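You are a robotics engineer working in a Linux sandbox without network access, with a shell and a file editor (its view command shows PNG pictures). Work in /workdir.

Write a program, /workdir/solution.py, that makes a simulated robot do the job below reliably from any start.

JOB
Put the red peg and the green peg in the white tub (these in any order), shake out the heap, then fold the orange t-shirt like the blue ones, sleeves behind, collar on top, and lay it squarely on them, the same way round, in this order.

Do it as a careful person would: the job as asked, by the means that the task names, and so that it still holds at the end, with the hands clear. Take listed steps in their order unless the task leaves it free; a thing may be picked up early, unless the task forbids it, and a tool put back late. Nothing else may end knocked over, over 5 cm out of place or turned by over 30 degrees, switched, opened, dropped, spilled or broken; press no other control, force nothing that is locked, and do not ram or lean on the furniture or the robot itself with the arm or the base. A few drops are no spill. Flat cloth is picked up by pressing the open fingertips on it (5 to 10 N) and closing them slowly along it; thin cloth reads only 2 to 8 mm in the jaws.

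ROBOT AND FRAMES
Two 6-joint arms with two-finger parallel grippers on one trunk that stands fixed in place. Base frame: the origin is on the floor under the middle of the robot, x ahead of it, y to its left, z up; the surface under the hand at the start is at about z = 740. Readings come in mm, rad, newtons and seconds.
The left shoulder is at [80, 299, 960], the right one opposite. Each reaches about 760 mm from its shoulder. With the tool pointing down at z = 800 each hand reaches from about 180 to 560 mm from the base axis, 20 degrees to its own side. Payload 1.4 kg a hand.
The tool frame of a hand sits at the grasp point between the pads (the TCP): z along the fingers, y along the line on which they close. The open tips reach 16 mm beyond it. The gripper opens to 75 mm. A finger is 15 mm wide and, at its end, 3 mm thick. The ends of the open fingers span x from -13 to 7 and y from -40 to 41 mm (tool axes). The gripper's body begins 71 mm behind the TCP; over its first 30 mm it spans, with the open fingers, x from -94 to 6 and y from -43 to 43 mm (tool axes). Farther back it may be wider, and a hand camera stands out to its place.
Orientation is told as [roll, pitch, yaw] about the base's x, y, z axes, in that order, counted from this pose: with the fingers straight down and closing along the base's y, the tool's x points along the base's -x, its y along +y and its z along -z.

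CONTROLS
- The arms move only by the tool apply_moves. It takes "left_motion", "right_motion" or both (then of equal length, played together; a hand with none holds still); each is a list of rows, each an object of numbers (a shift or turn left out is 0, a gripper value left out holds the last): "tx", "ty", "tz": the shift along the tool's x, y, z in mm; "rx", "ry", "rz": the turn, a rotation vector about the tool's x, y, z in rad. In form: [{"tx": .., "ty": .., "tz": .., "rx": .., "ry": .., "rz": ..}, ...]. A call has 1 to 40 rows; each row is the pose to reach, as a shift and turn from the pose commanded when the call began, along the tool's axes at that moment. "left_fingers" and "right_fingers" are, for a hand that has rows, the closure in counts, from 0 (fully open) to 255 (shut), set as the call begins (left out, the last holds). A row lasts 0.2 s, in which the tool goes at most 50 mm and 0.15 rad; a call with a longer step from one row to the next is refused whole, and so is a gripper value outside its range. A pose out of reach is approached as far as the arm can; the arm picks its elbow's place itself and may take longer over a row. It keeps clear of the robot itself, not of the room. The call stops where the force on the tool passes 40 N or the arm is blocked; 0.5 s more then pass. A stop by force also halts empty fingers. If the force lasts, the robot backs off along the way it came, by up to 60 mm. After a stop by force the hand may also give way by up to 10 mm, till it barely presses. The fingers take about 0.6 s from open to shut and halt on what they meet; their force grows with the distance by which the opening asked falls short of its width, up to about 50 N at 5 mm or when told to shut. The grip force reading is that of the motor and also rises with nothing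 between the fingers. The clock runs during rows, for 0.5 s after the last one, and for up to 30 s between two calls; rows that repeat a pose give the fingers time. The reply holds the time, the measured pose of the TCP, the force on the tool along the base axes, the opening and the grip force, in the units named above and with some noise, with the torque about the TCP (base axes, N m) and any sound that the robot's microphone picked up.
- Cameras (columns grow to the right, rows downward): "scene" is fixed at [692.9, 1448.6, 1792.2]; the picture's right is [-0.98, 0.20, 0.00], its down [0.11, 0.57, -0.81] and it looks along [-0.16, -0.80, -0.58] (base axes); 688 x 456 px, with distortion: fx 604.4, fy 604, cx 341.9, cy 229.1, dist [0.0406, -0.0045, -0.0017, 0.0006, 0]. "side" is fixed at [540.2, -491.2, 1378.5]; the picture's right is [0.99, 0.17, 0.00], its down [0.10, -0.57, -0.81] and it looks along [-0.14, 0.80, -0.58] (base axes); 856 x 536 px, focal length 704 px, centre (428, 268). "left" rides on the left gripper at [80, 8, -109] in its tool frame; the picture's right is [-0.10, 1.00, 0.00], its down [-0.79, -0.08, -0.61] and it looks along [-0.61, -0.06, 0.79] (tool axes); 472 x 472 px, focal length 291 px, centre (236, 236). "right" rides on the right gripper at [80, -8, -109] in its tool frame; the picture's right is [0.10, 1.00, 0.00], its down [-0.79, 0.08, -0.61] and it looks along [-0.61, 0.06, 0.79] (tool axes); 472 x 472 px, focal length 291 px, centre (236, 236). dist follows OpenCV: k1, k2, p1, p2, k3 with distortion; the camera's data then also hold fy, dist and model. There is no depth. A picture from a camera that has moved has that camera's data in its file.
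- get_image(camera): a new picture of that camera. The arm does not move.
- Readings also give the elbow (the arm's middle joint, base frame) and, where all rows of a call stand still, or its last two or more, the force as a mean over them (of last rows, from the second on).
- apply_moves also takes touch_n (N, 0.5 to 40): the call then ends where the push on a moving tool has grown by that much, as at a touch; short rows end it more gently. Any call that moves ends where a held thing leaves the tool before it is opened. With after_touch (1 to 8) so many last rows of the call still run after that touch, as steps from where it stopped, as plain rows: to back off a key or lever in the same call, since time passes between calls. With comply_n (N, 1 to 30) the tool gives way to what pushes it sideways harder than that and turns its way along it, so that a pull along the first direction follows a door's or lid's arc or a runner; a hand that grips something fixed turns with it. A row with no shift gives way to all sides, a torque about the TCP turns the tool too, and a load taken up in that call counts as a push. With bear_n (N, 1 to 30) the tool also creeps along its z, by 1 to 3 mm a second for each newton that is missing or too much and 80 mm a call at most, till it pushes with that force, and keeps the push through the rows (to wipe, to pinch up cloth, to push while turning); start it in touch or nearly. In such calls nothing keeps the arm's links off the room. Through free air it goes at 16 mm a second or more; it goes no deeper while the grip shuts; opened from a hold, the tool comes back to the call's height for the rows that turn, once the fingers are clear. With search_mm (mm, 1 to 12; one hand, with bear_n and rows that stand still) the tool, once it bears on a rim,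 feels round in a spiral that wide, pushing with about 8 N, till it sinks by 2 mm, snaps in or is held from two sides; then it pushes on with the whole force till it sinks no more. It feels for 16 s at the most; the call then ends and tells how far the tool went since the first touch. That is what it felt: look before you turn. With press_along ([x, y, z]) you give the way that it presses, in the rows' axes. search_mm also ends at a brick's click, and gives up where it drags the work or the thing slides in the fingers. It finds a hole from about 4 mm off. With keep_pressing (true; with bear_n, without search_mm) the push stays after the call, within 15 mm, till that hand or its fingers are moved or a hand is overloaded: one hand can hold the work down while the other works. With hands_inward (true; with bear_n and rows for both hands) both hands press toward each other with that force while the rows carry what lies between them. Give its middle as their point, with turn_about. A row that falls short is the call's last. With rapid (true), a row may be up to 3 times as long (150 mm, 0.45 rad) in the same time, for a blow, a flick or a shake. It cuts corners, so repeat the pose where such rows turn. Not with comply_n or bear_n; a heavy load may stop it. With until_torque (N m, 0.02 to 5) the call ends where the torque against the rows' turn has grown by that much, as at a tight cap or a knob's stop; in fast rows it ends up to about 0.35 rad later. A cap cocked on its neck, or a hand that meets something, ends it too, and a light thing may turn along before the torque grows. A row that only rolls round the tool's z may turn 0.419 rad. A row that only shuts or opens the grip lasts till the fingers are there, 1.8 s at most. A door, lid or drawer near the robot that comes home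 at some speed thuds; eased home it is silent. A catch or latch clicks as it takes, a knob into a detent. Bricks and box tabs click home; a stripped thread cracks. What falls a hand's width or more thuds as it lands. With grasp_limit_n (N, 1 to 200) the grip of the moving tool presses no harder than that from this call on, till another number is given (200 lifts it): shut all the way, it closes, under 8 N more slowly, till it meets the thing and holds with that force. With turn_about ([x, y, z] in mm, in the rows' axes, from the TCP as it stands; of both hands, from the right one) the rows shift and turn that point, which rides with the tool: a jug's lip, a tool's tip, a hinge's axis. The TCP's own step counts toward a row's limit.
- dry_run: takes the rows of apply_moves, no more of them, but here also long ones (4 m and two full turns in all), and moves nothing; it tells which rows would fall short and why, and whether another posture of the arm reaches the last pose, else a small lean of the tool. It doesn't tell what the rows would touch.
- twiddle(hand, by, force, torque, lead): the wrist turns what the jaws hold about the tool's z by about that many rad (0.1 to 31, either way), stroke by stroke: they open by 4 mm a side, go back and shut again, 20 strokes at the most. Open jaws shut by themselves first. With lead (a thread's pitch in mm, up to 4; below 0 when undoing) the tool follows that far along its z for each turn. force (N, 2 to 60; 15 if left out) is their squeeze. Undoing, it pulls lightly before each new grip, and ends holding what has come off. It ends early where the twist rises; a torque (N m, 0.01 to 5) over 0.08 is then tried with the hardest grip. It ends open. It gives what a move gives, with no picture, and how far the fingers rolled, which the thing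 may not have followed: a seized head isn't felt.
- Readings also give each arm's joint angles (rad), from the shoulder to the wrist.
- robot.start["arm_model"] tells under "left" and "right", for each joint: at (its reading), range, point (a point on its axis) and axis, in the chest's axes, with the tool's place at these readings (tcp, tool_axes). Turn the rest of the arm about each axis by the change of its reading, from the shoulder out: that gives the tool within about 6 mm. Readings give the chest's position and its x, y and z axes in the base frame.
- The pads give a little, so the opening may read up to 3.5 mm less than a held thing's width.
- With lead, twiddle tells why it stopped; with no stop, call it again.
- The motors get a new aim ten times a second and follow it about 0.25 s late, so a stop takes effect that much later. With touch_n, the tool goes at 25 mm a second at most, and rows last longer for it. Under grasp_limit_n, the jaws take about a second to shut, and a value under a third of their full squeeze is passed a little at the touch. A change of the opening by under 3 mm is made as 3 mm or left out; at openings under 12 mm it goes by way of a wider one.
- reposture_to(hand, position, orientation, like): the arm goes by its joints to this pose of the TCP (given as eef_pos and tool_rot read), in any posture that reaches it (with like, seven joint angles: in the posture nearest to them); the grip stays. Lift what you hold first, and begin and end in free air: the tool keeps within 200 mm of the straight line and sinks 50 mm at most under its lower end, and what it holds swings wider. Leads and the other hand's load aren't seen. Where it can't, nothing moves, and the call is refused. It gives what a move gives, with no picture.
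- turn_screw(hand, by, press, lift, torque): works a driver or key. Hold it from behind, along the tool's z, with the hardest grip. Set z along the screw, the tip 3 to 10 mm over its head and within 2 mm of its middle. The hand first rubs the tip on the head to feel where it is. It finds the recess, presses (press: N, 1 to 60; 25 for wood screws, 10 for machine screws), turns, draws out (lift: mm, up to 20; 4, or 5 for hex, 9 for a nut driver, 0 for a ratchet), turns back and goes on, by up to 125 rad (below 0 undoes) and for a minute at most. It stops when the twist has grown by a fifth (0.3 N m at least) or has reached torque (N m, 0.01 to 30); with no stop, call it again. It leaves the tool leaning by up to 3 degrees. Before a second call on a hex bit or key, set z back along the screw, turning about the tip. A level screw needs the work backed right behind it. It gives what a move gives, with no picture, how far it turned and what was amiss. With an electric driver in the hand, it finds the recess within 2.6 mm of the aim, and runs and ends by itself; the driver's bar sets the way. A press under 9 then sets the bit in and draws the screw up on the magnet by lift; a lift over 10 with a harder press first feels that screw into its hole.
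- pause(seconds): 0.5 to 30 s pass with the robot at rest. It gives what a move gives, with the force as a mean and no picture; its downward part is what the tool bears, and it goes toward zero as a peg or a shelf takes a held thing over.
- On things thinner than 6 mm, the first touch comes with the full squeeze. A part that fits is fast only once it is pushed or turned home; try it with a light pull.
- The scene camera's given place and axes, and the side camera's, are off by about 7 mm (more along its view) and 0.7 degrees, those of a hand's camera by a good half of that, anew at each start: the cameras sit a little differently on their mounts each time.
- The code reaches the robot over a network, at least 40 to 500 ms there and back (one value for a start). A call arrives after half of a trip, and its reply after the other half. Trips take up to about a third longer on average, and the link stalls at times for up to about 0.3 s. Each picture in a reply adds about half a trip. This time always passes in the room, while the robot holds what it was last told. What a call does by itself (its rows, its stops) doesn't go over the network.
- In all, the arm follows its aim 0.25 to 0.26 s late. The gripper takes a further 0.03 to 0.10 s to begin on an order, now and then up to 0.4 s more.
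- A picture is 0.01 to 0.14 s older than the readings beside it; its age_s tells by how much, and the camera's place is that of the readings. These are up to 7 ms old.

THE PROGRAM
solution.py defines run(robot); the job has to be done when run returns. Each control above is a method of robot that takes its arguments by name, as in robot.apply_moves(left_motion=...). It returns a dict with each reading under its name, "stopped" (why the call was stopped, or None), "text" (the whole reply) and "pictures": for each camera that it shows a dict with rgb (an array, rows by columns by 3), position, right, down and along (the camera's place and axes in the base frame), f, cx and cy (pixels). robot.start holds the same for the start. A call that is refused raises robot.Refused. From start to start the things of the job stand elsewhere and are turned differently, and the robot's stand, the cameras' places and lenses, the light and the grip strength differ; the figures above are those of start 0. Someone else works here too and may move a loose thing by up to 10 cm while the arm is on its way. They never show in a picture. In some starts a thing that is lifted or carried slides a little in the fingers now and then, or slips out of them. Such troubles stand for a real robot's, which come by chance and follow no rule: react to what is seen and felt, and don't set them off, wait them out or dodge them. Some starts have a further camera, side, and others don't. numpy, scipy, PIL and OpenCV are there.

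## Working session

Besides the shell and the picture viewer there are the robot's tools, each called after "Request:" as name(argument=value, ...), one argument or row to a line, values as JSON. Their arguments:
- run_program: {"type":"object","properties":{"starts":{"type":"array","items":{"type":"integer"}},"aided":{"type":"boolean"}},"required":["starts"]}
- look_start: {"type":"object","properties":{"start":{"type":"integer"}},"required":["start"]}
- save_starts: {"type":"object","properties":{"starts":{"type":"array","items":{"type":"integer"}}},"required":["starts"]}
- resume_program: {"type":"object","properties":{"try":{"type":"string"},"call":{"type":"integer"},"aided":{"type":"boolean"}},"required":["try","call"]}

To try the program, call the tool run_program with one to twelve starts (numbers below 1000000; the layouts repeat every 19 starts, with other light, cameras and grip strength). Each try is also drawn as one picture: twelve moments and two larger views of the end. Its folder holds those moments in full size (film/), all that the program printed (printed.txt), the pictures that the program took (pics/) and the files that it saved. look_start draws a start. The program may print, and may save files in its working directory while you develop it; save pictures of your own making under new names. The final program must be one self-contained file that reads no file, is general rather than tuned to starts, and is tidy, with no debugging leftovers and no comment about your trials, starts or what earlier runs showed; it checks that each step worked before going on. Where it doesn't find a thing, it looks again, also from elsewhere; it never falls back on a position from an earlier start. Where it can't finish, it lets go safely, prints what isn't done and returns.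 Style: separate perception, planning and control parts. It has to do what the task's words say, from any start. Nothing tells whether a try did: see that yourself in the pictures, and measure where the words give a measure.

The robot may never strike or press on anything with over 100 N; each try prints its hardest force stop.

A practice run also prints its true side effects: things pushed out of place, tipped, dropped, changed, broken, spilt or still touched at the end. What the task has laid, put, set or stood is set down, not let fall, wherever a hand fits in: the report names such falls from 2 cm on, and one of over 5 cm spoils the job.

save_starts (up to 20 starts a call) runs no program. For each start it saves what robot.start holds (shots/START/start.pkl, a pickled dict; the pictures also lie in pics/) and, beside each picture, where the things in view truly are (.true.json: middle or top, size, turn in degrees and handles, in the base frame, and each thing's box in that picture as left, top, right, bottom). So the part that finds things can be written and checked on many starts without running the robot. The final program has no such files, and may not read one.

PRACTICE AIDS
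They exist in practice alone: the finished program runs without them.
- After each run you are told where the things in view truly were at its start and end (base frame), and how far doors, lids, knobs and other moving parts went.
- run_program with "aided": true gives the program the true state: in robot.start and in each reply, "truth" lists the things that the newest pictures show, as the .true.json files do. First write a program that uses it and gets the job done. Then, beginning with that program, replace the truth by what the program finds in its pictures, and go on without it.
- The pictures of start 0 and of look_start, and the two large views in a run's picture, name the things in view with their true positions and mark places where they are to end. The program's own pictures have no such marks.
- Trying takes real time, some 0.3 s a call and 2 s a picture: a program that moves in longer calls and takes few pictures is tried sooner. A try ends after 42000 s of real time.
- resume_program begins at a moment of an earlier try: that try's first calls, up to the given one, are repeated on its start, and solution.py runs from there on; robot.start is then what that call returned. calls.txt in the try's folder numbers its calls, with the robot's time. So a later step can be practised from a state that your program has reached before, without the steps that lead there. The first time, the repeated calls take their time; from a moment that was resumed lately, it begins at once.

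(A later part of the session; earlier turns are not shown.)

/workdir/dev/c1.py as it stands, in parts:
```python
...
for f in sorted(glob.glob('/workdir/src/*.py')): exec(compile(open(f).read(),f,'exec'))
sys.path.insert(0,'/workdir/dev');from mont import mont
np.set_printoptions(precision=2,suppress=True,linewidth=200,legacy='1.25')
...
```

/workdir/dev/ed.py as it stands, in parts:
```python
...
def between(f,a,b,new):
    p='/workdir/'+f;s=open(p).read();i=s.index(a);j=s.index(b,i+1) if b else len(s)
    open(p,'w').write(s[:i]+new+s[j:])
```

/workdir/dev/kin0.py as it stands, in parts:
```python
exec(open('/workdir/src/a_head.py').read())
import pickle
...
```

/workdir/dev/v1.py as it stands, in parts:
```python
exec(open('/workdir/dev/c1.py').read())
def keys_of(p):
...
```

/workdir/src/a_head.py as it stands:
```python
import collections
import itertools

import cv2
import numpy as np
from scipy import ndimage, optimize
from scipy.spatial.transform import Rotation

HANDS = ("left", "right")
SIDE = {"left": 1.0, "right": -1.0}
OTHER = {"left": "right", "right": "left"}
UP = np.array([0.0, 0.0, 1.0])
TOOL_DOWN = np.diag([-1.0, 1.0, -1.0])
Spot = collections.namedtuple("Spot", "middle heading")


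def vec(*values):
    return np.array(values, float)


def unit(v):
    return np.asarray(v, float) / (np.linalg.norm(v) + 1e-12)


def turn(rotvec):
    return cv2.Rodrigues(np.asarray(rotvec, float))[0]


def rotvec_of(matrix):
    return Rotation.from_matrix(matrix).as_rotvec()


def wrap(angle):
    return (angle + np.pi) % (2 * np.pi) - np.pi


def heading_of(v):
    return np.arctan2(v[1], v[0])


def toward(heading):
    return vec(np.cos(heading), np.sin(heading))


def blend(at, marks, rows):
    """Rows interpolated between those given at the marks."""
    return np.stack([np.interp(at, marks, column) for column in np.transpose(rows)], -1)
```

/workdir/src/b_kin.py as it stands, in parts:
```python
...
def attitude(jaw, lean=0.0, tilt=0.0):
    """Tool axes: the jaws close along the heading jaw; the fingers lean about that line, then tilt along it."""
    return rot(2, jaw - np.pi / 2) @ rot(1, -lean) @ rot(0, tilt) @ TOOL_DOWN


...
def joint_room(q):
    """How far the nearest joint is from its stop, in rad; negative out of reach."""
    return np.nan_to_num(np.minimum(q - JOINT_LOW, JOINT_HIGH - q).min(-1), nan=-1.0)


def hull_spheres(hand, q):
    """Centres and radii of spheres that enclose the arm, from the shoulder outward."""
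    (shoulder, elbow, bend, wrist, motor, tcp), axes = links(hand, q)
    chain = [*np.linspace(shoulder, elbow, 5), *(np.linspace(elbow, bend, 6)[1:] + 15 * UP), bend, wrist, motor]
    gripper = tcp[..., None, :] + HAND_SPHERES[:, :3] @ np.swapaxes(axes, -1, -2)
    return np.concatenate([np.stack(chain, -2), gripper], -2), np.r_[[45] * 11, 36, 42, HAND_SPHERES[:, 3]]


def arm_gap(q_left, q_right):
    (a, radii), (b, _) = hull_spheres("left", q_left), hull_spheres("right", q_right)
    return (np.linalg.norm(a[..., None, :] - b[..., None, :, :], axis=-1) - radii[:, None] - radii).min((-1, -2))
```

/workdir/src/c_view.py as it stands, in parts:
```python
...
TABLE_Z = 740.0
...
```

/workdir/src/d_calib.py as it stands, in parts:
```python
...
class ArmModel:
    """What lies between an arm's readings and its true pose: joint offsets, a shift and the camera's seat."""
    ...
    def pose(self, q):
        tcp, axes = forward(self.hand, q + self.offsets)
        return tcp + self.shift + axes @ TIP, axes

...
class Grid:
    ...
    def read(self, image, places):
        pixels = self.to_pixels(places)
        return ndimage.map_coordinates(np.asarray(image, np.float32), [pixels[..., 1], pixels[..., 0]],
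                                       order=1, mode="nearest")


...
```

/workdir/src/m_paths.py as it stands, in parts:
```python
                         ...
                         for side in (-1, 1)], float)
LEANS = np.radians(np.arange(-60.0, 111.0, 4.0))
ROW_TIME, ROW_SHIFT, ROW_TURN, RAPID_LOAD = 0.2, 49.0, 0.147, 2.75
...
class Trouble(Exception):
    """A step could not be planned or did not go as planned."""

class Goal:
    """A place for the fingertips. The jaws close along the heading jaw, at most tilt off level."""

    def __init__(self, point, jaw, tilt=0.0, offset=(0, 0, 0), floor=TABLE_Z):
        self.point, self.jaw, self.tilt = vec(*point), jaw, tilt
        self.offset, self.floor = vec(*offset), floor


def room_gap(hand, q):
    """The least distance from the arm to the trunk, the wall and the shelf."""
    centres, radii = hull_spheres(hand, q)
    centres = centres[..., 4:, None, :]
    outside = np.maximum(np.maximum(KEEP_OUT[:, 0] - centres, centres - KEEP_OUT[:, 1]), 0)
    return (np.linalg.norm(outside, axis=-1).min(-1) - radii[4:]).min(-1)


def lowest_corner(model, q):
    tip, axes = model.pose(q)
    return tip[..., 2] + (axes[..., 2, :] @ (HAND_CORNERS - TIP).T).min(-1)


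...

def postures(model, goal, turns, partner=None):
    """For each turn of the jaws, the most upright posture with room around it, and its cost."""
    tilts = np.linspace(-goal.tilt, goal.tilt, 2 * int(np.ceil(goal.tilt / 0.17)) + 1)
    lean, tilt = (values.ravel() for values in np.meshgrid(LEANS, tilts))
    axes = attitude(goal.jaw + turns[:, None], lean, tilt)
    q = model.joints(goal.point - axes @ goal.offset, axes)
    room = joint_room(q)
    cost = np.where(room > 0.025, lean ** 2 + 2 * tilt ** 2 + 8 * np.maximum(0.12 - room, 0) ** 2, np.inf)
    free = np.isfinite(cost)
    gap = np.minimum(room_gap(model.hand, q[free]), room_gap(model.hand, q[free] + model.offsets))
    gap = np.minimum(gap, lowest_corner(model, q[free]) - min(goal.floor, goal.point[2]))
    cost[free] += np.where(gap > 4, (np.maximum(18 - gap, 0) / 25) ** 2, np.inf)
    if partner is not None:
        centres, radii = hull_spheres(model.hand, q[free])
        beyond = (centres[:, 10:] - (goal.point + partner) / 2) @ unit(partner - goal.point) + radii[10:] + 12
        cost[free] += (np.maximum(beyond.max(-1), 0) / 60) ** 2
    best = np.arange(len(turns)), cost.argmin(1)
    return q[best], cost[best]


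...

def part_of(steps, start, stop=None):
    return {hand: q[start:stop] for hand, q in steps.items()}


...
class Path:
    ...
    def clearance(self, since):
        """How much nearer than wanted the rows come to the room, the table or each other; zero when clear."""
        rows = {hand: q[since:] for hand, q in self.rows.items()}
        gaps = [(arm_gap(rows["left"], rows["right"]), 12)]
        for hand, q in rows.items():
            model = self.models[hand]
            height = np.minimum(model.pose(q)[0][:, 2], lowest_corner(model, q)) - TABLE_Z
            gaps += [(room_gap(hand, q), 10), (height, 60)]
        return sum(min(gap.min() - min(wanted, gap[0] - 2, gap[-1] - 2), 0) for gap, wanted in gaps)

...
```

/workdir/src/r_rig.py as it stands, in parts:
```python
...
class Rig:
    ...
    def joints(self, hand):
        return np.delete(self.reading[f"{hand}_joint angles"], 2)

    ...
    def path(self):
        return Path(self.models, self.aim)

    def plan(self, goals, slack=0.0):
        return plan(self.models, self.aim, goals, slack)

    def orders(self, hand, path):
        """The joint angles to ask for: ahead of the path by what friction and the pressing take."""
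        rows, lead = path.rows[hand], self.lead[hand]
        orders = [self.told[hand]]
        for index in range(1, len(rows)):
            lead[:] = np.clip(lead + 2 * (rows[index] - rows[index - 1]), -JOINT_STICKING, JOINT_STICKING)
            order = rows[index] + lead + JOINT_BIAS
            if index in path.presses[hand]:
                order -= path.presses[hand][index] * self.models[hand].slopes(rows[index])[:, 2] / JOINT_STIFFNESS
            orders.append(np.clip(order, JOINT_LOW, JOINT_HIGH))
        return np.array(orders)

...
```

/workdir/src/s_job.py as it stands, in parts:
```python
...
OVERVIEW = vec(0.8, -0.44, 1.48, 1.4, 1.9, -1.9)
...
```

View /workdir/view/a.png

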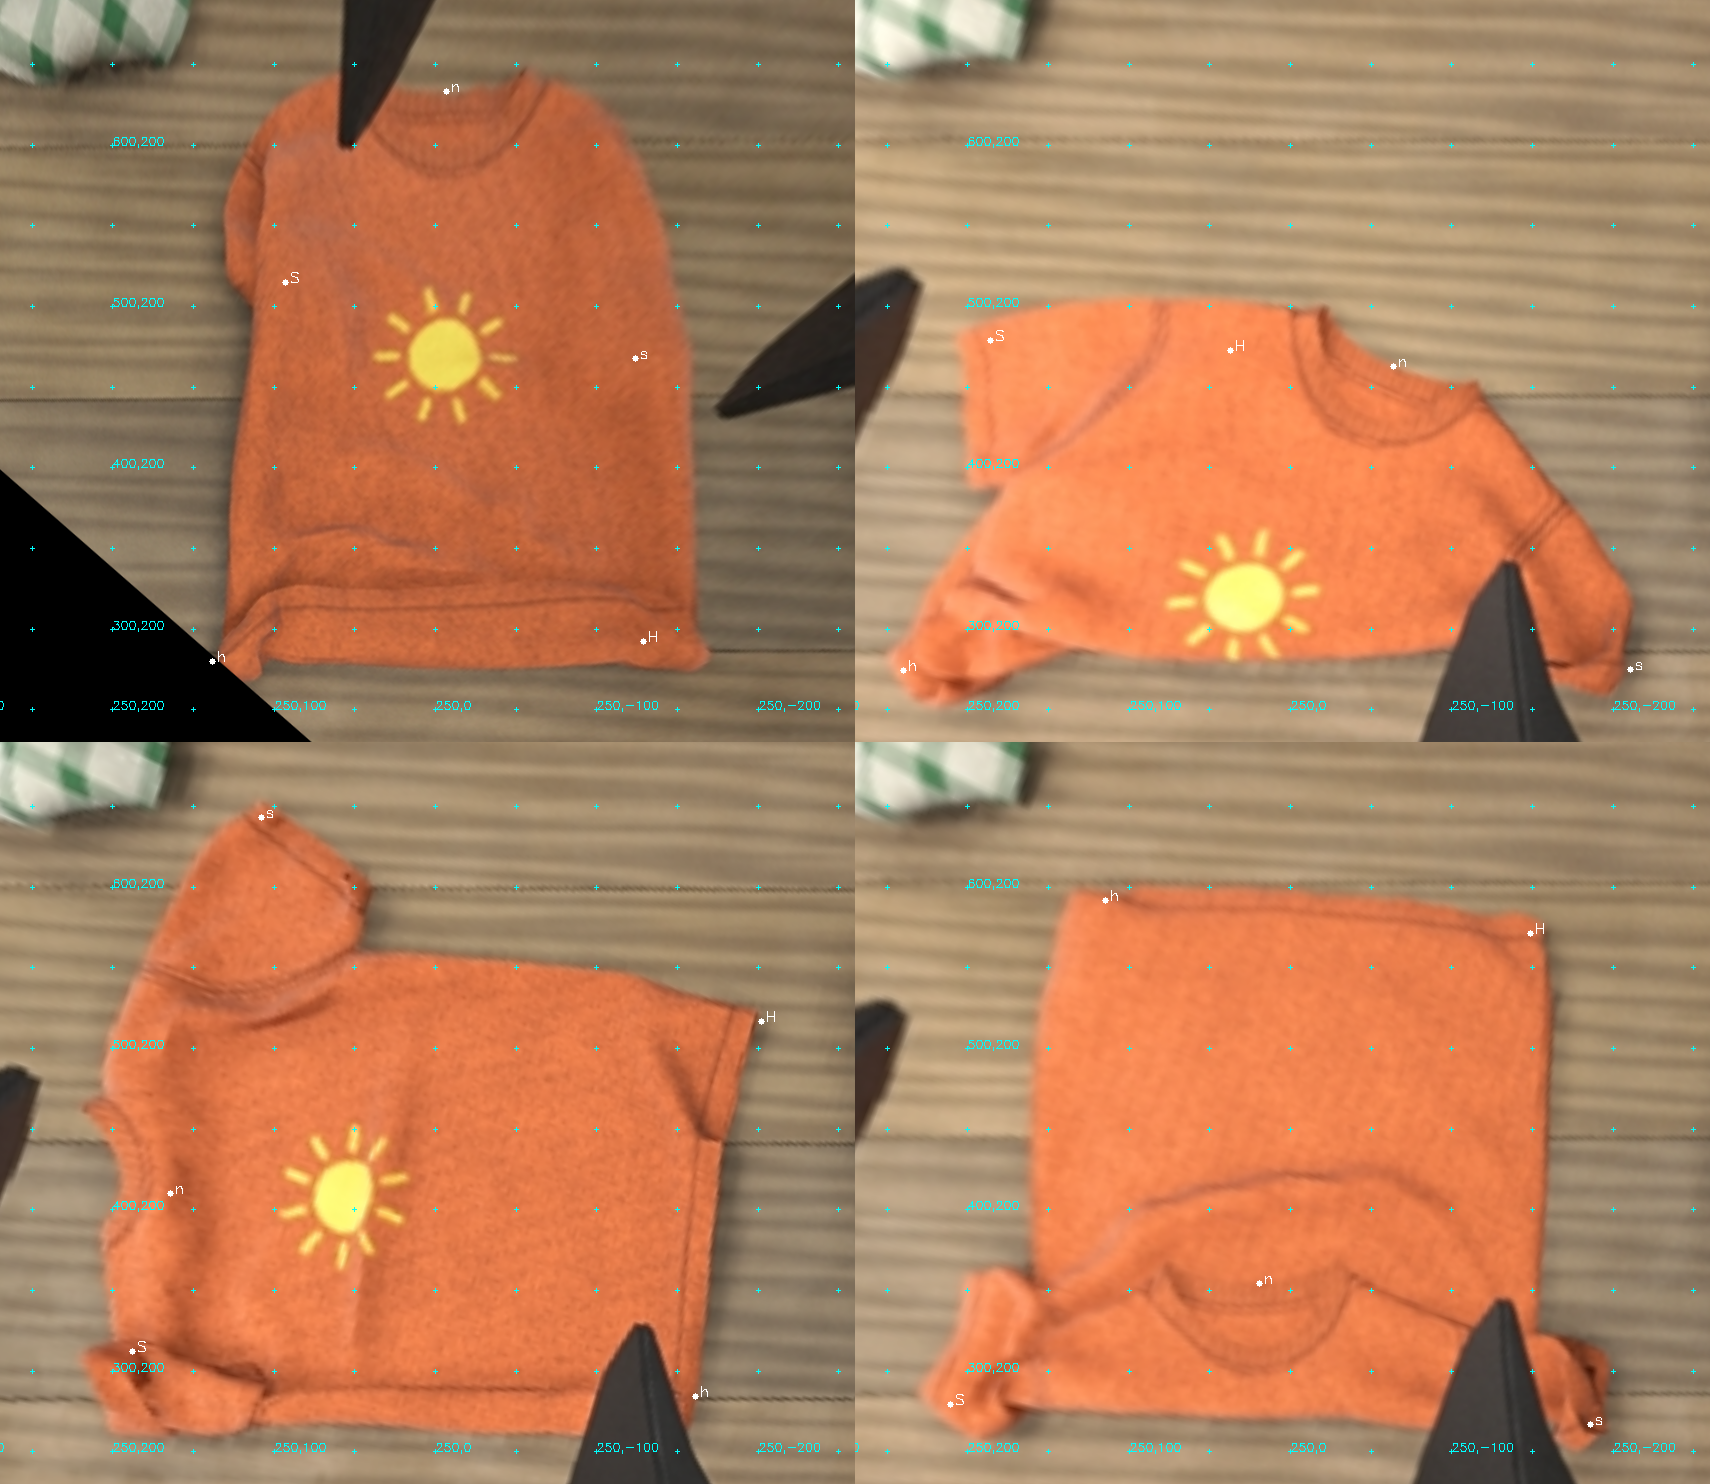

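View /workdir/view/b.png

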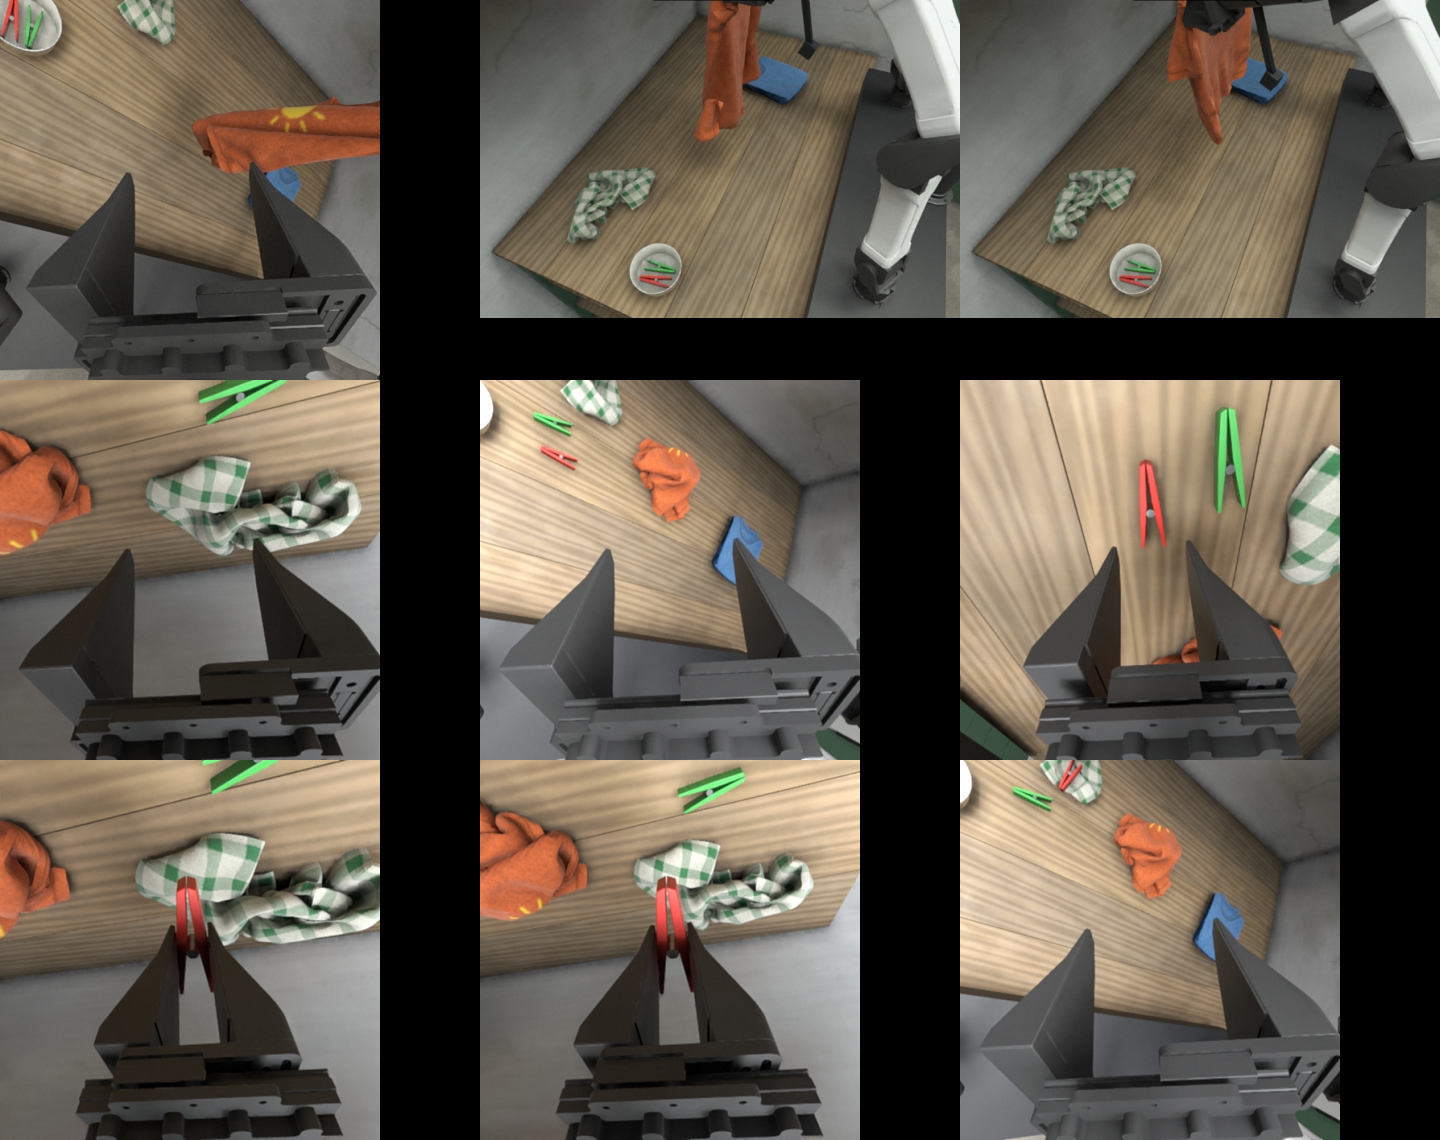

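```bash
cd /workdir && python3 - <<'E'
import sys;sys.path.insert(0,'/workdir/dev');from ed import *
between('src/m_paths.py','class Goal:','def room_gap','''class Goal:
    """A place for the fingertips. The jaws close along the heading jaw, within slack, and at most tilt off level."""

    def __init__(self, point, jaw, slack=0.0, tilt=0.0, offset=(0, 0, 0), floor=TABLE_Z):
        self.point, self.jaw, self.slack, self.tilt = vec(*point), jaw, slack, tilt
        self.offset, self.floor = vec(*offset), floor


''')
between('src/m_paths.py','def postures(','def part_of','''def spread_over(limit, step):
    return np.linspace(-limit, limit, 2 * int(np.ceil(limit / step)) + 1)


def postures(model, goal, flip):
    """Postures that reach a goal, with costs that favour upright ones with room around them."""
    choices = np.meshgrid(spread_over(goal.slack, 0.16), LEANS, spread_over(goal.tilt, 0.2))
    slack, lean, tilt = (values.ravel() for values in choices)
    axes = attitude(goal.jaw + flip + slack, lean, tilt)
    q = model.joints(goal.point - axes @ goal.offset, axes)
    room = joint_room(q)
    cost = 2 * slack ** 2 + 0.6 * lean ** 2 + 1.5 * tilt ** 2 + 8 * np.maximum(0.12 - room, 0) ** 2
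    q, cost = q[room > 0.025], cost[room > 0.025]
    gap = np.minimum(room_gap(model.hand, q), room_gap(model.hand, q + model.offsets))
    gap = np.minimum(gap, lowest_corner(model, q) - min(goal.floor, goal.point[2]))
    cost += (np.maximum(16 - gap, 0) / 25) ** 2
    return q[gap > 3], cost[gap > 3]


def true_gap(models, left, right):
    """The gap between the arms, as they read and as they truly stand."""
    return np.minimum(arm_gap(left, right), arm_gap(left + models["left"].offsets, right + models["right"].offsets))


def best_pair(models, choices, before):
    """The cheapest pair of postures in which, and on the way to which, the arms stay clear of each other."""
    kept = {}
    for hand, (q, cost) in choices.items():
        cost = cost if before is None else cost + 0.25 * ((q - before[hand])[:, 3:] ** 2).sum(1)
        order = np.argsort(cost)[:130]
        kept[hand] = q[order], cost[order]
    (left, left_cost), (right, right_cost) = kept["left"], kept["right"]
    total = left_cost[:, None] + right_cost
    for some in np.split(np.argsort(total, axis=None), [12, 200, 1000, 3000, 6000])[:5]:
        i, j = np.divmod(some, max(len(right), 1))
        clear = np.flatnonzero(arm_gap(left[i], right[j]) > ARM_GAP)[:150]
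        for share in (1.0,) if before is None else (1.0, 0.67, 0.33):
            pair = [q if before is None else before[hand] + share * (q - before[hand])
                    for hand, q in zip(HANDS, (left[i[clear]], right[j[clear]]))]
            clear = clear[true_gap(models, *pair) > ARM_GAP * (1 if share == 1 else 0.4)]
        if len(clear):
            return {"left": left[i[clear[0]]], "right": right[j[clear[0]]]}, total.flat[some[clear[0]]]
    return None, np.inf


def plan(models, start, goals, holding=False):
    """Postures for each hand's goals, and their cost. Either jaw may lead, unless the hands are holding."""
    flips = {hand: (0.0, np.pi) for hand in goals}
    for hand in goals if holding else ():
        flips[hand] = (np.pi * (models[hand].pose(start[hand])[1][:2, 1] @ toward(goals[hand][0].jaw) < 0),)
    known = functools.cache(lambda hand, index, flip: postures(models[hand], goals[hand][index], flip))
    count = min(len(own) for own in goals.values())
    best, least = None, np.inf
    for choice in itertools.product(*flips.values()):
        pairs, total = [start if holding else None], 0.0
        while len(pairs) <= count and total < least:
            choices = {hand: (start[hand][None], np.zeros(1)) for hand in HANDS}
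            choices.update({hand: known(hand, len(pairs) - 1, flip) for hand, flip in zip(flips, choice)})
            pair, cost = best_pair(models, choices, pairs[-1])
            pairs, total = pairs + [pair], total + cost / count
        if total < least:
            best, least = {hand: np.array([pair[hand] for pair in pairs[1:]]) for hand in goals}, total
    return best, least


''')
sub('src/m_paths.py','LEANS = np.radians(np.arange(-60.0, 111.0, 4.0))','ARM_GAP = 8.0\nLEANS = np.radians(np.arange(-60.0, 111.0, 6.0))',
'gaps = [(arm_gap(rows["left"], rows["right"]), 12)]','gaps = [(true_gap(self.models, rows["left"], rows["right"]), 12)]')
sub('src/a_head.py','import itertools','import functools\nimport itertools')
between('src/b_kin.py','def arm_gap',None,'''def arm_gap(q_left, q_right):
    (a, radii), (b, _) = hull_spheres("left", q_left), hull_spheres("right", q_right)
    squares = (a ** 2).sum(-1)[..., None] + (b ** 2).sum(-1)[..., None, :] - 2 * a @ np.swapaxes(b, -1, -2)
    return (np.sqrt(np.abs(squares)) - radii[:, None] - radii).min((-1, -2))
''')
between('src/r_rig.py','    def plan(self','    def orders','''    def plan(self, goals, holding=False):
        steps, _ = plan(self.models, self.aim, goals, holding)
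        if steps is None:
            raise Trouble("a place is out of reach")
        return steps

''')
E
cat > dev/t17.py <<'E'
exec(open('/workdir/dev/c1.py').read())
M={h:ArmModel(h) for h in HANDS};S={h:OVERVIEW for h in HANDS};D=np.radians
def desc(steps,goals):
    if steps is None: return '--'
    o=''
    for h in HANDS:
        ax=M[h].pose(steps[h])[1]
        o+=h[0]+str([int(np.degrees(wrap(2*(heading_of(a[:,1])-g.jaw))/2)) for a,g in zip(ax,goals[h])]).replace(' ','')
    return o
def best(tracks):
    out=[]
    for hs in (HANDS,HANDS[::-1]):
        g=dict(zip(hs,tracks));st,c=plan(M,S,g);out.append((c,desc(st,g)))
    return '%.2f %-34s'%min(out)
for al in (0,15,30,45,60):
  for cx,cy in ((390,0),(430,0)):
    v=vec(np.sin(D(al)),-np.cos(D(al)));u=vec(np.cos(D(al)),np.sin(D(al)))
    P=lambda a,b,z:(*(vec(cx,cy)+a*u+(b-212)*v),742+z);ju,jv=heading_of(u),heading_of(v);t=time.time()
    f1=best([[Goal(P(-92,b,a-92),ju,1.2,.4),Goal(P(a-184,b,12),ju,1.2,.2)] for a,b in((232,122),(142,412))])
    f2=best([[Goal(P(a,b,0),ju,1.2),Goal(P(92,b,a-92),ju,1.2,.4),Goal(P(184-a,b,15),ju,1.2,.2)] for a,b in((232,122),(142,412))])
    f3=best([[Goal(P(a,412,0),jv,1.2),Goal(P(a,222,170),jv,1.2,.4),Goal(P(a,40,25),jv,1.2,.4)] for a in(-72,72)])
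    f4=best([[Goal(P(a,210,0),jv,1.2)] for a in(-72,72)])
    print(al,cx,f1[:30],f2,f3,f4[:20],'%.1f'%(time.time()-t))
E
python3 dev/t17.py
```

```text
0 390 0.01 l[0,0]r[0,0]              0.16 l[8,0,-1]r[0,0,0]                  0.77 l[-25,-5,24]r[8,2,7]               0.64 l[-17]r[-17]    2.0
0 430 0.01 l[0,0]r[0,0]              0.44 l[34,2,0]r[0,0,0]                  0.68 l[0,8,24]r[17,13,29]               0.36 l[-8]r[-8]      1.4
15 390 0.01 l[0,0]r[0,0]              0.11 l[0,0,0]r[-8,0,0]                  1.06 l[-34,-11,0]r[0,15,39]             0.38 l[8]r[8]        1.9
15 430 0.01 l[0,0]r[0,0]              0.37 l[8,0,0]r[-25,-8,0]                2.14 l[68,0,29]r[34,14,29]              0.21 l[8]r[8]        1.3
30 390 0.03 l[0,0]r[0,0]              0.18 l[0,0,0]r[17,8,0]                  1.35 l[-51,-13,4]r[0,5,-31]             0.17 l[0]r[0]        1.8
30 430 0.02 l[0,0]r[0,0]              0.49 l[0,0,0]r[34,3,0]                  inf --                                 0.17 l[8]r[0]        1.3
45 390 0.03 l[0,0]r[0,0]              0.37 l[0,0,0]r[25,3,0]                  1.72 l[-60,-8,6]r[0,8,-41]              0.09 l[0]r[0]        1.3
45 430 0.02 l[0,0]r[0,0]              0.89 l[0,0,0]r[51,15,2]                 inf --                                 0.09 l[0]r[0]        0.9
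60 390 0.04 l[0,0]r[0,0]              0.70 l[0,0,0]r[42,14,3]                 1.56 l[-51,-7,0]r[8,4,-50]              0.09 l[0]r[0]        1.3
60 430 0.07 l[0,0]r[0,0]              inf --                                 inf --                                 0.09 l[0]r[0]        0.7
```

```bash
cd /workdir; ls; ls src dev runs | head -120; wc -l src/*.py dev/*.py
```

```text
__pycache__
dev
pics
runs
shots
solution.py
src
start0
view
dev:
ba.py
build.sh
c0.py
c1.py
e1.py
e2.py
e3.py
e4.py
ed.py
fake.py
kin0.py
mont.py
rig0.py
t1.py
t10.py
t11.py
t12.py
t13.py
t14.py
t15.py
t16.py
t17.py
t2.py
t3.py
t4.py
t5.py
t6.py
t7.py
t8.py
t9.py
tap.py
v1.py
v2.py

runs:
002_start7
003_start7
004_start0
004_start1
004_start10
004_start11
004_start12
004_start2
004_start3
004_start4
004_start5
004_start6
004_start8
004_start9
005_start0
005_start1
005_start2
005_start3
005_start4
005_start5
006_start6
006_start7
006_start8
007_start0
007_start1
007_start10
007_start11
007_start2
007_start3
007_start4
007_start5
007_start6
007_start7
007_start8
007_start9

src:
a_head.py
b_kin.py
c_view.py
d_calib.py
e_things.py
f_cloth.py
m_paths.py
r_rig.py
s_job.py
   48 src/a_head.py
   86 src/b_kin.py
  104 src/c_view.py
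  282 src/d_calib.py
   43 src/e_things.py
   32 src/f_cloth.py
  197 src/m_paths.py
  130 src/r_rig.py
  121 src/s_job.py
  128 dev/ba.py
   20 dev/c0.py
   32 dev/c1.py
   23 dev/e1.py
   18 dev/e2.py
   38 dev/e3.py
   85 dev/e4.py
    9 dev/ed.py
   36 dev/fake.py
   16 dev/kin0.py
   15 dev/mont.py
   27 dev/rig0.py
   30 dev/t1.py
   25 dev/t10.py
   17 dev/t11.py
   19 dev/t12.py
   22 dev/t13.py
    7 dev/t14.py
   35 dev/t15.py
   15 dev/t16.py
   23 dev/t17.py
   25 dev/t2.py
   12 dev/t3.py
   18 dev/t4.py
   20 dev/t5.py
   19 dev/t6.py
   16 dev/t7.py
   13 dev/t8.py
   20 dev/t9.py
   31 dev/tap.py
   19 dev/v1.py
   13 dev/v2.py
 1889 total
```

```bash
cd /workdir; cat src/a_head.py src/b_kin.py src/c_view.py
```

```text
import collections
import functools
import itertools

import cv2
import numpy as np
from scipy import ndimage, optimize
from scipy.spatial.transform import Rotation

HANDS = ("left", "right")
SIDE = {"left": 1.0, "right": -1.0}
OTHER = {"left": "right", "right": "left"}
UP = np.array([0.0, 0.0, 1.0])
TOOL_DOWN = np.diag([-1.0, 1.0, -1.0])
Spot = collections.namedtuple("Spot", "middle heading")


def vec(*values):
    return np.array(values, float)


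def unit(v):
    return np.asarray(v, float) / (np.linalg.norm(v) + 1e-12)


def turn(rotvec):
    return cv2.Rodrigues(np.asarray(rotvec, float))[0]


def rotvec_of(matrix):
    return Rotation.from_matrix(matrix).as_rotvec()


def wrap(angle):
    return (angle + np.pi) % (2 * np.pi) - np.pi


def heading_of(v):
    return np.arctan2(v[1], v[0])


def toward(heading):
    return vec(np.cos(heading), np.sin(heading))


def blend(at, marks, rows):
    """Rows interpolated between those given at the marks."""
    return np.stack([np.interp(at, marks, column) for column in np.transpose(rows)], -1)


# ---------------------------------------------------------------- arm geometry (all of it takes stacks of poses)
BASE = {hand: vec(60.0, 300.0 * SIDE[hand], 960.0) for hand in HANDS}
SHOULDER_OUT, UPPER_ARM, FOREARM, FOREARM_RISE, WRIST_LINK = 20.0, 264.0, 245.0, 60.0, 74.0
WRIST_TO_TCP = vec(44.0, 0.0, 166.3)
TOOL_AHEAD = np.array([[0.0, 0.0, 1.0], [0.0, 1.0, 0.0], [-1.0, 0.0, 0.0]])
JOINT_LOW = vec(-2.58, -1.535, 0.42, -1.535, 0.035, -2.059)
JOINT_HIGH = vec(3.01, 2.059, 3.054, 1.535, 3.106, 2.059)
HAND_SPHERES = np.array([[-3, -18, 0, 16], [-3, 18, 0, 16], [-12, -26, -42, 24], [-12, 26, -42, 24],
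                         [-20, -22, -85, 30], [-20, 22, -85, 30], [-68, -22, -85, 30], [-68, 22, -85, 30],
                         [-44, 0, -125, 34], [25, 0, -125, 14], [55, 0, -120, 14], [85, 0, -115, 22]], float)


def rot(axis, angles):
    matrix = np.zeros(np.shape(angles) + (3, 3))
    i, j = (axis + 1) % 3, (axis + 2) % 3
    matrix[..., axis, axis] = 1
    matrix[..., i, i] = matrix[..., j, j] = np.cos(angles)
    matrix[..., j, i] = np.sin(angles)
    matrix[..., i, j] = -matrix[..., j, i]
    return matrix


def attitude(jaw, lean=0.0, tilt=0.0):
    """Tool axes: the jaws close along the heading jaw; the fingers lean about that line, then tilt along it."""
    return rot(2, jaw - np.pi / 2) @ rot(1, -lean) @ rot(0, tilt) @ TOOL_DOWN


def links(hand, q):
    """The shoulder, elbow, wrist bend, wrist centre, wrist motor and TCP, and the tool's axes."""
    s = SIDE[hand]
    q = np.moveaxis(q, -1, 0)
    heading = rot(2, -s * q[0])
    fore = heading @ rot(1, q[1] + q[2] - np.pi / 2)
    last = fore @ rot(1, q[3])
    axes = last @ rot(2, s * (q[4] - np.pi / 2)) @ rot(0, -s * q[5]) @ TOOL_AHEAD
    shoulder = BASE[hand] + heading[..., 0] * SHOULDER_OUT
    elbow = shoulder + (heading @ rot(1, q[1]))[..., 2] * UPPER_ARM
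    bend = elbow + fore @ vec(FOREARM, 0, FOREARM_RISE)
    wrist = bend + last[..., 0] * WRIST_LINK
    return (shoulder, elbow, bend, wrist, wrist + last[..., 2] * 70, wrist + axes @ WRIST_TO_TCP), axes


def forward(hand, q):
    points, axes = links(hand, q)
    return points[-1], axes


def inverse(hand, pos, axes):
    """Joint angles for a tool pose; they hold NaN where the wrist lies beyond the arm's length."""
    s = SIDE[hand]
    x, y, z = np.moveaxis(pos - axes @ WRIST_TO_TCP - BASE[hand], -1, 0)
    heading = np.arctan2(y, x)
    local = rot(2, -heading) @ axes @ TOOL_AHEAD.T
    pitch = np.arctan2(-local[..., 2, 0], local[..., 0, 0])
    swing = np.arcsin(np.clip(local[..., 1, 0], -1, 1))
    roll = np.arctan2(-local[..., 1, 2], local[..., 1, 1])
    out = np.hypot(x, y) - SHOULDER_OUT - WRIST_LINK * np.cos(pitch)
    rise = z + WRIST_LINK * np.sin(pitch)
    fore = np.hypot(FOREARM, FOREARM_RISE)
    cos_bend = (out ** 2 + rise ** 2 - UPPER_ARM ** 2 - fore ** 2) / (2 * UPPER_ARM * fore)
    bend = np.arccos(np.where(np.abs(cos_bend) > 1, np.nan, cos_bend))
    shoulder = np.arctan2(out, rise) - np.arctan2(fore * np.sin(bend), UPPER_ARM + fore * cos_bend)
    elbow = bend + np.arctan2(FOREARM_RISE, FOREARM)
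    return np.stack([-s * heading, shoulder, elbow, pitch - shoulder - elbow + np.pi / 2,
                     np.pi / 2 + s * swing, -s * roll], -1)


def joint_room(q):
    """How far the nearest joint is from its stop, in rad; negative out of reach."""
    return np.nan_to_num(np.minimum(q - JOINT_LOW, JOINT_HIGH - q).min(-1), nan=-1.0)


def hull_spheres(hand, q):
    """Centres and radii of spheres that enclose the arm, from the shoulder outward."""
    (shoulder, elbow, bend, wrist, motor, tcp), axes = links(hand, q)
    chain = [*np.linspace(shoulder, elbow, 5), *(np.linspace(elbow, bend, 6)[1:] + 15 * UP), bend, wrist, motor]
    gripper = tcp[..., None, :] + HAND_SPHERES[:, :3] @ np.swapaxes(axes, -1, -2)
    return np.concatenate([np.stack(chain, -2), gripper], -2), np.r_[[45] * 11, 36, 42, HAND_SPHERES[:, 3]]


def arm_gap(q_left, q_right):
    (a, radii), (b, _) = hull_spheres("left", q_left), hull_spheres("right", q_right)
    squares = (a ** 2).sum(-1)[..., None] + (b ** 2).sum(-1)[..., None, :] - 2 * a @ np.swapaxes(b, -1, -2)
    return (np.sqrt(np.abs(squares)) - radii[:, None] - radii).min((-1, -2))


# ---------------------------------------------------------------- perception: pictures
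TABLE_Z = 740.0


def disc(radius):
    return cv2.getStructuringElement(cv2.MORPH_ELLIPSE, (2 * radius + 1, 2 * radius + 1))


def grow(mask, radius):
    return cv2.dilate(mask.astype(np.uint8), disc(radius)) > 0


def shrink(mask, radius):
    return cv2.erode(mask.astype(np.uint8), disc(radius)) > 0


def blur(image, sigma):
    return cv2.GaussianBlur(image.astype(np.float32), (0, 0), sigma)


def blobs(mask, least=1):
    """The connected parts of a mask, largest first."""
    _, labels, stats, _ = cv2.connectedComponentsWithStats(mask.astype(np.uint8))
    order = np.argsort(-stats[1:, cv2.CC_STAT_AREA])[:12] + 1
    return [labels == i for i in order if stats[i, cv2.CC_STAT_AREA] >= least]


def pixels_of(mask):
    return np.argwhere(mask)[:, ::-1].astype(float)


class View:
    """A picture with its camera. The rows of axes are the picture's right, down and along."""

    def __init__(self, camera, picture):
        self.camera = camera
        self.rgb = np.asarray(picture["rgb"], np.uint8)
        self.position = np.array(picture["position"], float)
        u, _, vt = np.linalg.svd(np.array([picture[k] for k in ("right", "down", "along")], float))
        self.axes = u @ vt
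        self.focal = vec(picture["f"], picture.get("fy", picture["f"]))
        self.centre = vec(picture["cx"], picture["cy"]) - 0.5
        self.dist = None if picture.get("dist") is None else np.array(picture["dist"], float)
        self.hidden = np.zeros(self.rgb.shape[:2], bool)

    def project(self, points):
        local = (np.asarray(points) - self.position) @ self.axes.T
        xy = local[..., :2] / np.maximum(local[..., 2:], 1e-3)
        if self.dist is not None:
            k1, k2, p1, p2, k3 = self.dist[:5]
            x, y = np.clip(xy[..., 0], -3, 3), np.clip(xy[..., 1], -3, 3)
            r2 = np.minimum(x * x + y * y, 1.5)
            gain = 1 + r2 * (k1 + r2 * (k2 + r2 * k3))
            xy = np.stack([x * gain + 2 * p1 * x * y + p2 * (r2 + 2 * x * x),
                           y * gain + p1 * (r2 + 2 * y * y) + 2 * p2 * x * y], -1)
        return np.clip(xy * self.focal + self.centre, -1e4, 1e4)

    def local_rays(self, pixels):
        xy = (np.asarray(pixels, float) - self.centre) / self.focal
        if self.dist is not None:
            xy = cv2.undistortPoints(xy.reshape(-1, 1, 2), np.eye(3), self.dist).reshape(xy.shape)
        return np.concatenate([xy, np.ones_like(xy[..., :1])], -1)

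    def on_level(self, pixels, z):
        rays = self.local_rays(pixels) @ self.axes
        return self.position + rays * ((z - self.position[2]) / np.minimum(rays[..., 2:], -1e-3))

    def sample(self, image, points, outside=0):
        """The values of a picture-sized array where a 2-d array of points shows."""
        uv = self.project(points).astype(np.float32)
        return cv2.remap(image.astype(np.float32), uv[..., 0], uv[..., 1], cv2.INTER_LINEAR,
                         borderValue=(outside,) * 3)

    def hide(self, centres, radii):
        """Marks as hidden what lies behind some spheres."""
        mask = self.hidden.astype(np.uint8)
        depths = (centres - self.position) @ self.axes[2]
        for pixel, radius, depth in zip(self.project(centres), radii, depths):
            if depth > 2 * radius:
                cv2.circle(mask, pixel.astype(int).tolist(), int(self.focal[0] * radius / depth), 1, -1)
        self.hidden = mask > 0

    def colours(self):
        return Colours(self.rgb)


class Colours:
    """Colour classes from log ratios of the channels, which light and exposure hardly change."""

    def __init__(self, rgb):
        smooth = blur(rgb, 0.8)
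        logs = np.log(smooth + 4)
        rg, gb = logs[..., 0] - logs[..., 1], logs[..., 1] - logs[..., 2]
        self.rg, self.gb, self.light = rg, gb, smooth.max(-1)
        lit = self.light > 28
        self.red = (rg > 0.55) & (gb < 0.42 * rg) & lit
        self.orange = (rg > 0.41) & (gb > 0.3 * rg) & lit
        self.yellow = (gb > 0.62) & (gb > 0.42 + 0.75 * rg) & (rg > -0.08) & (self.light > 60)
        self.green = (rg < -0.25) & (gb > 0.42) & lit
        self.blue = (rg < -0.16) & (gb < -0.12) & (self.light > 15)
        self.wood = (rg > 0.05) & (rg < 0.33) & (gb > 0.11) & (gb < 0.48) & (self.light > 45)
        self.grey = (np.abs(rg) < 0.14) & (np.abs(gb) < 0.14)
```

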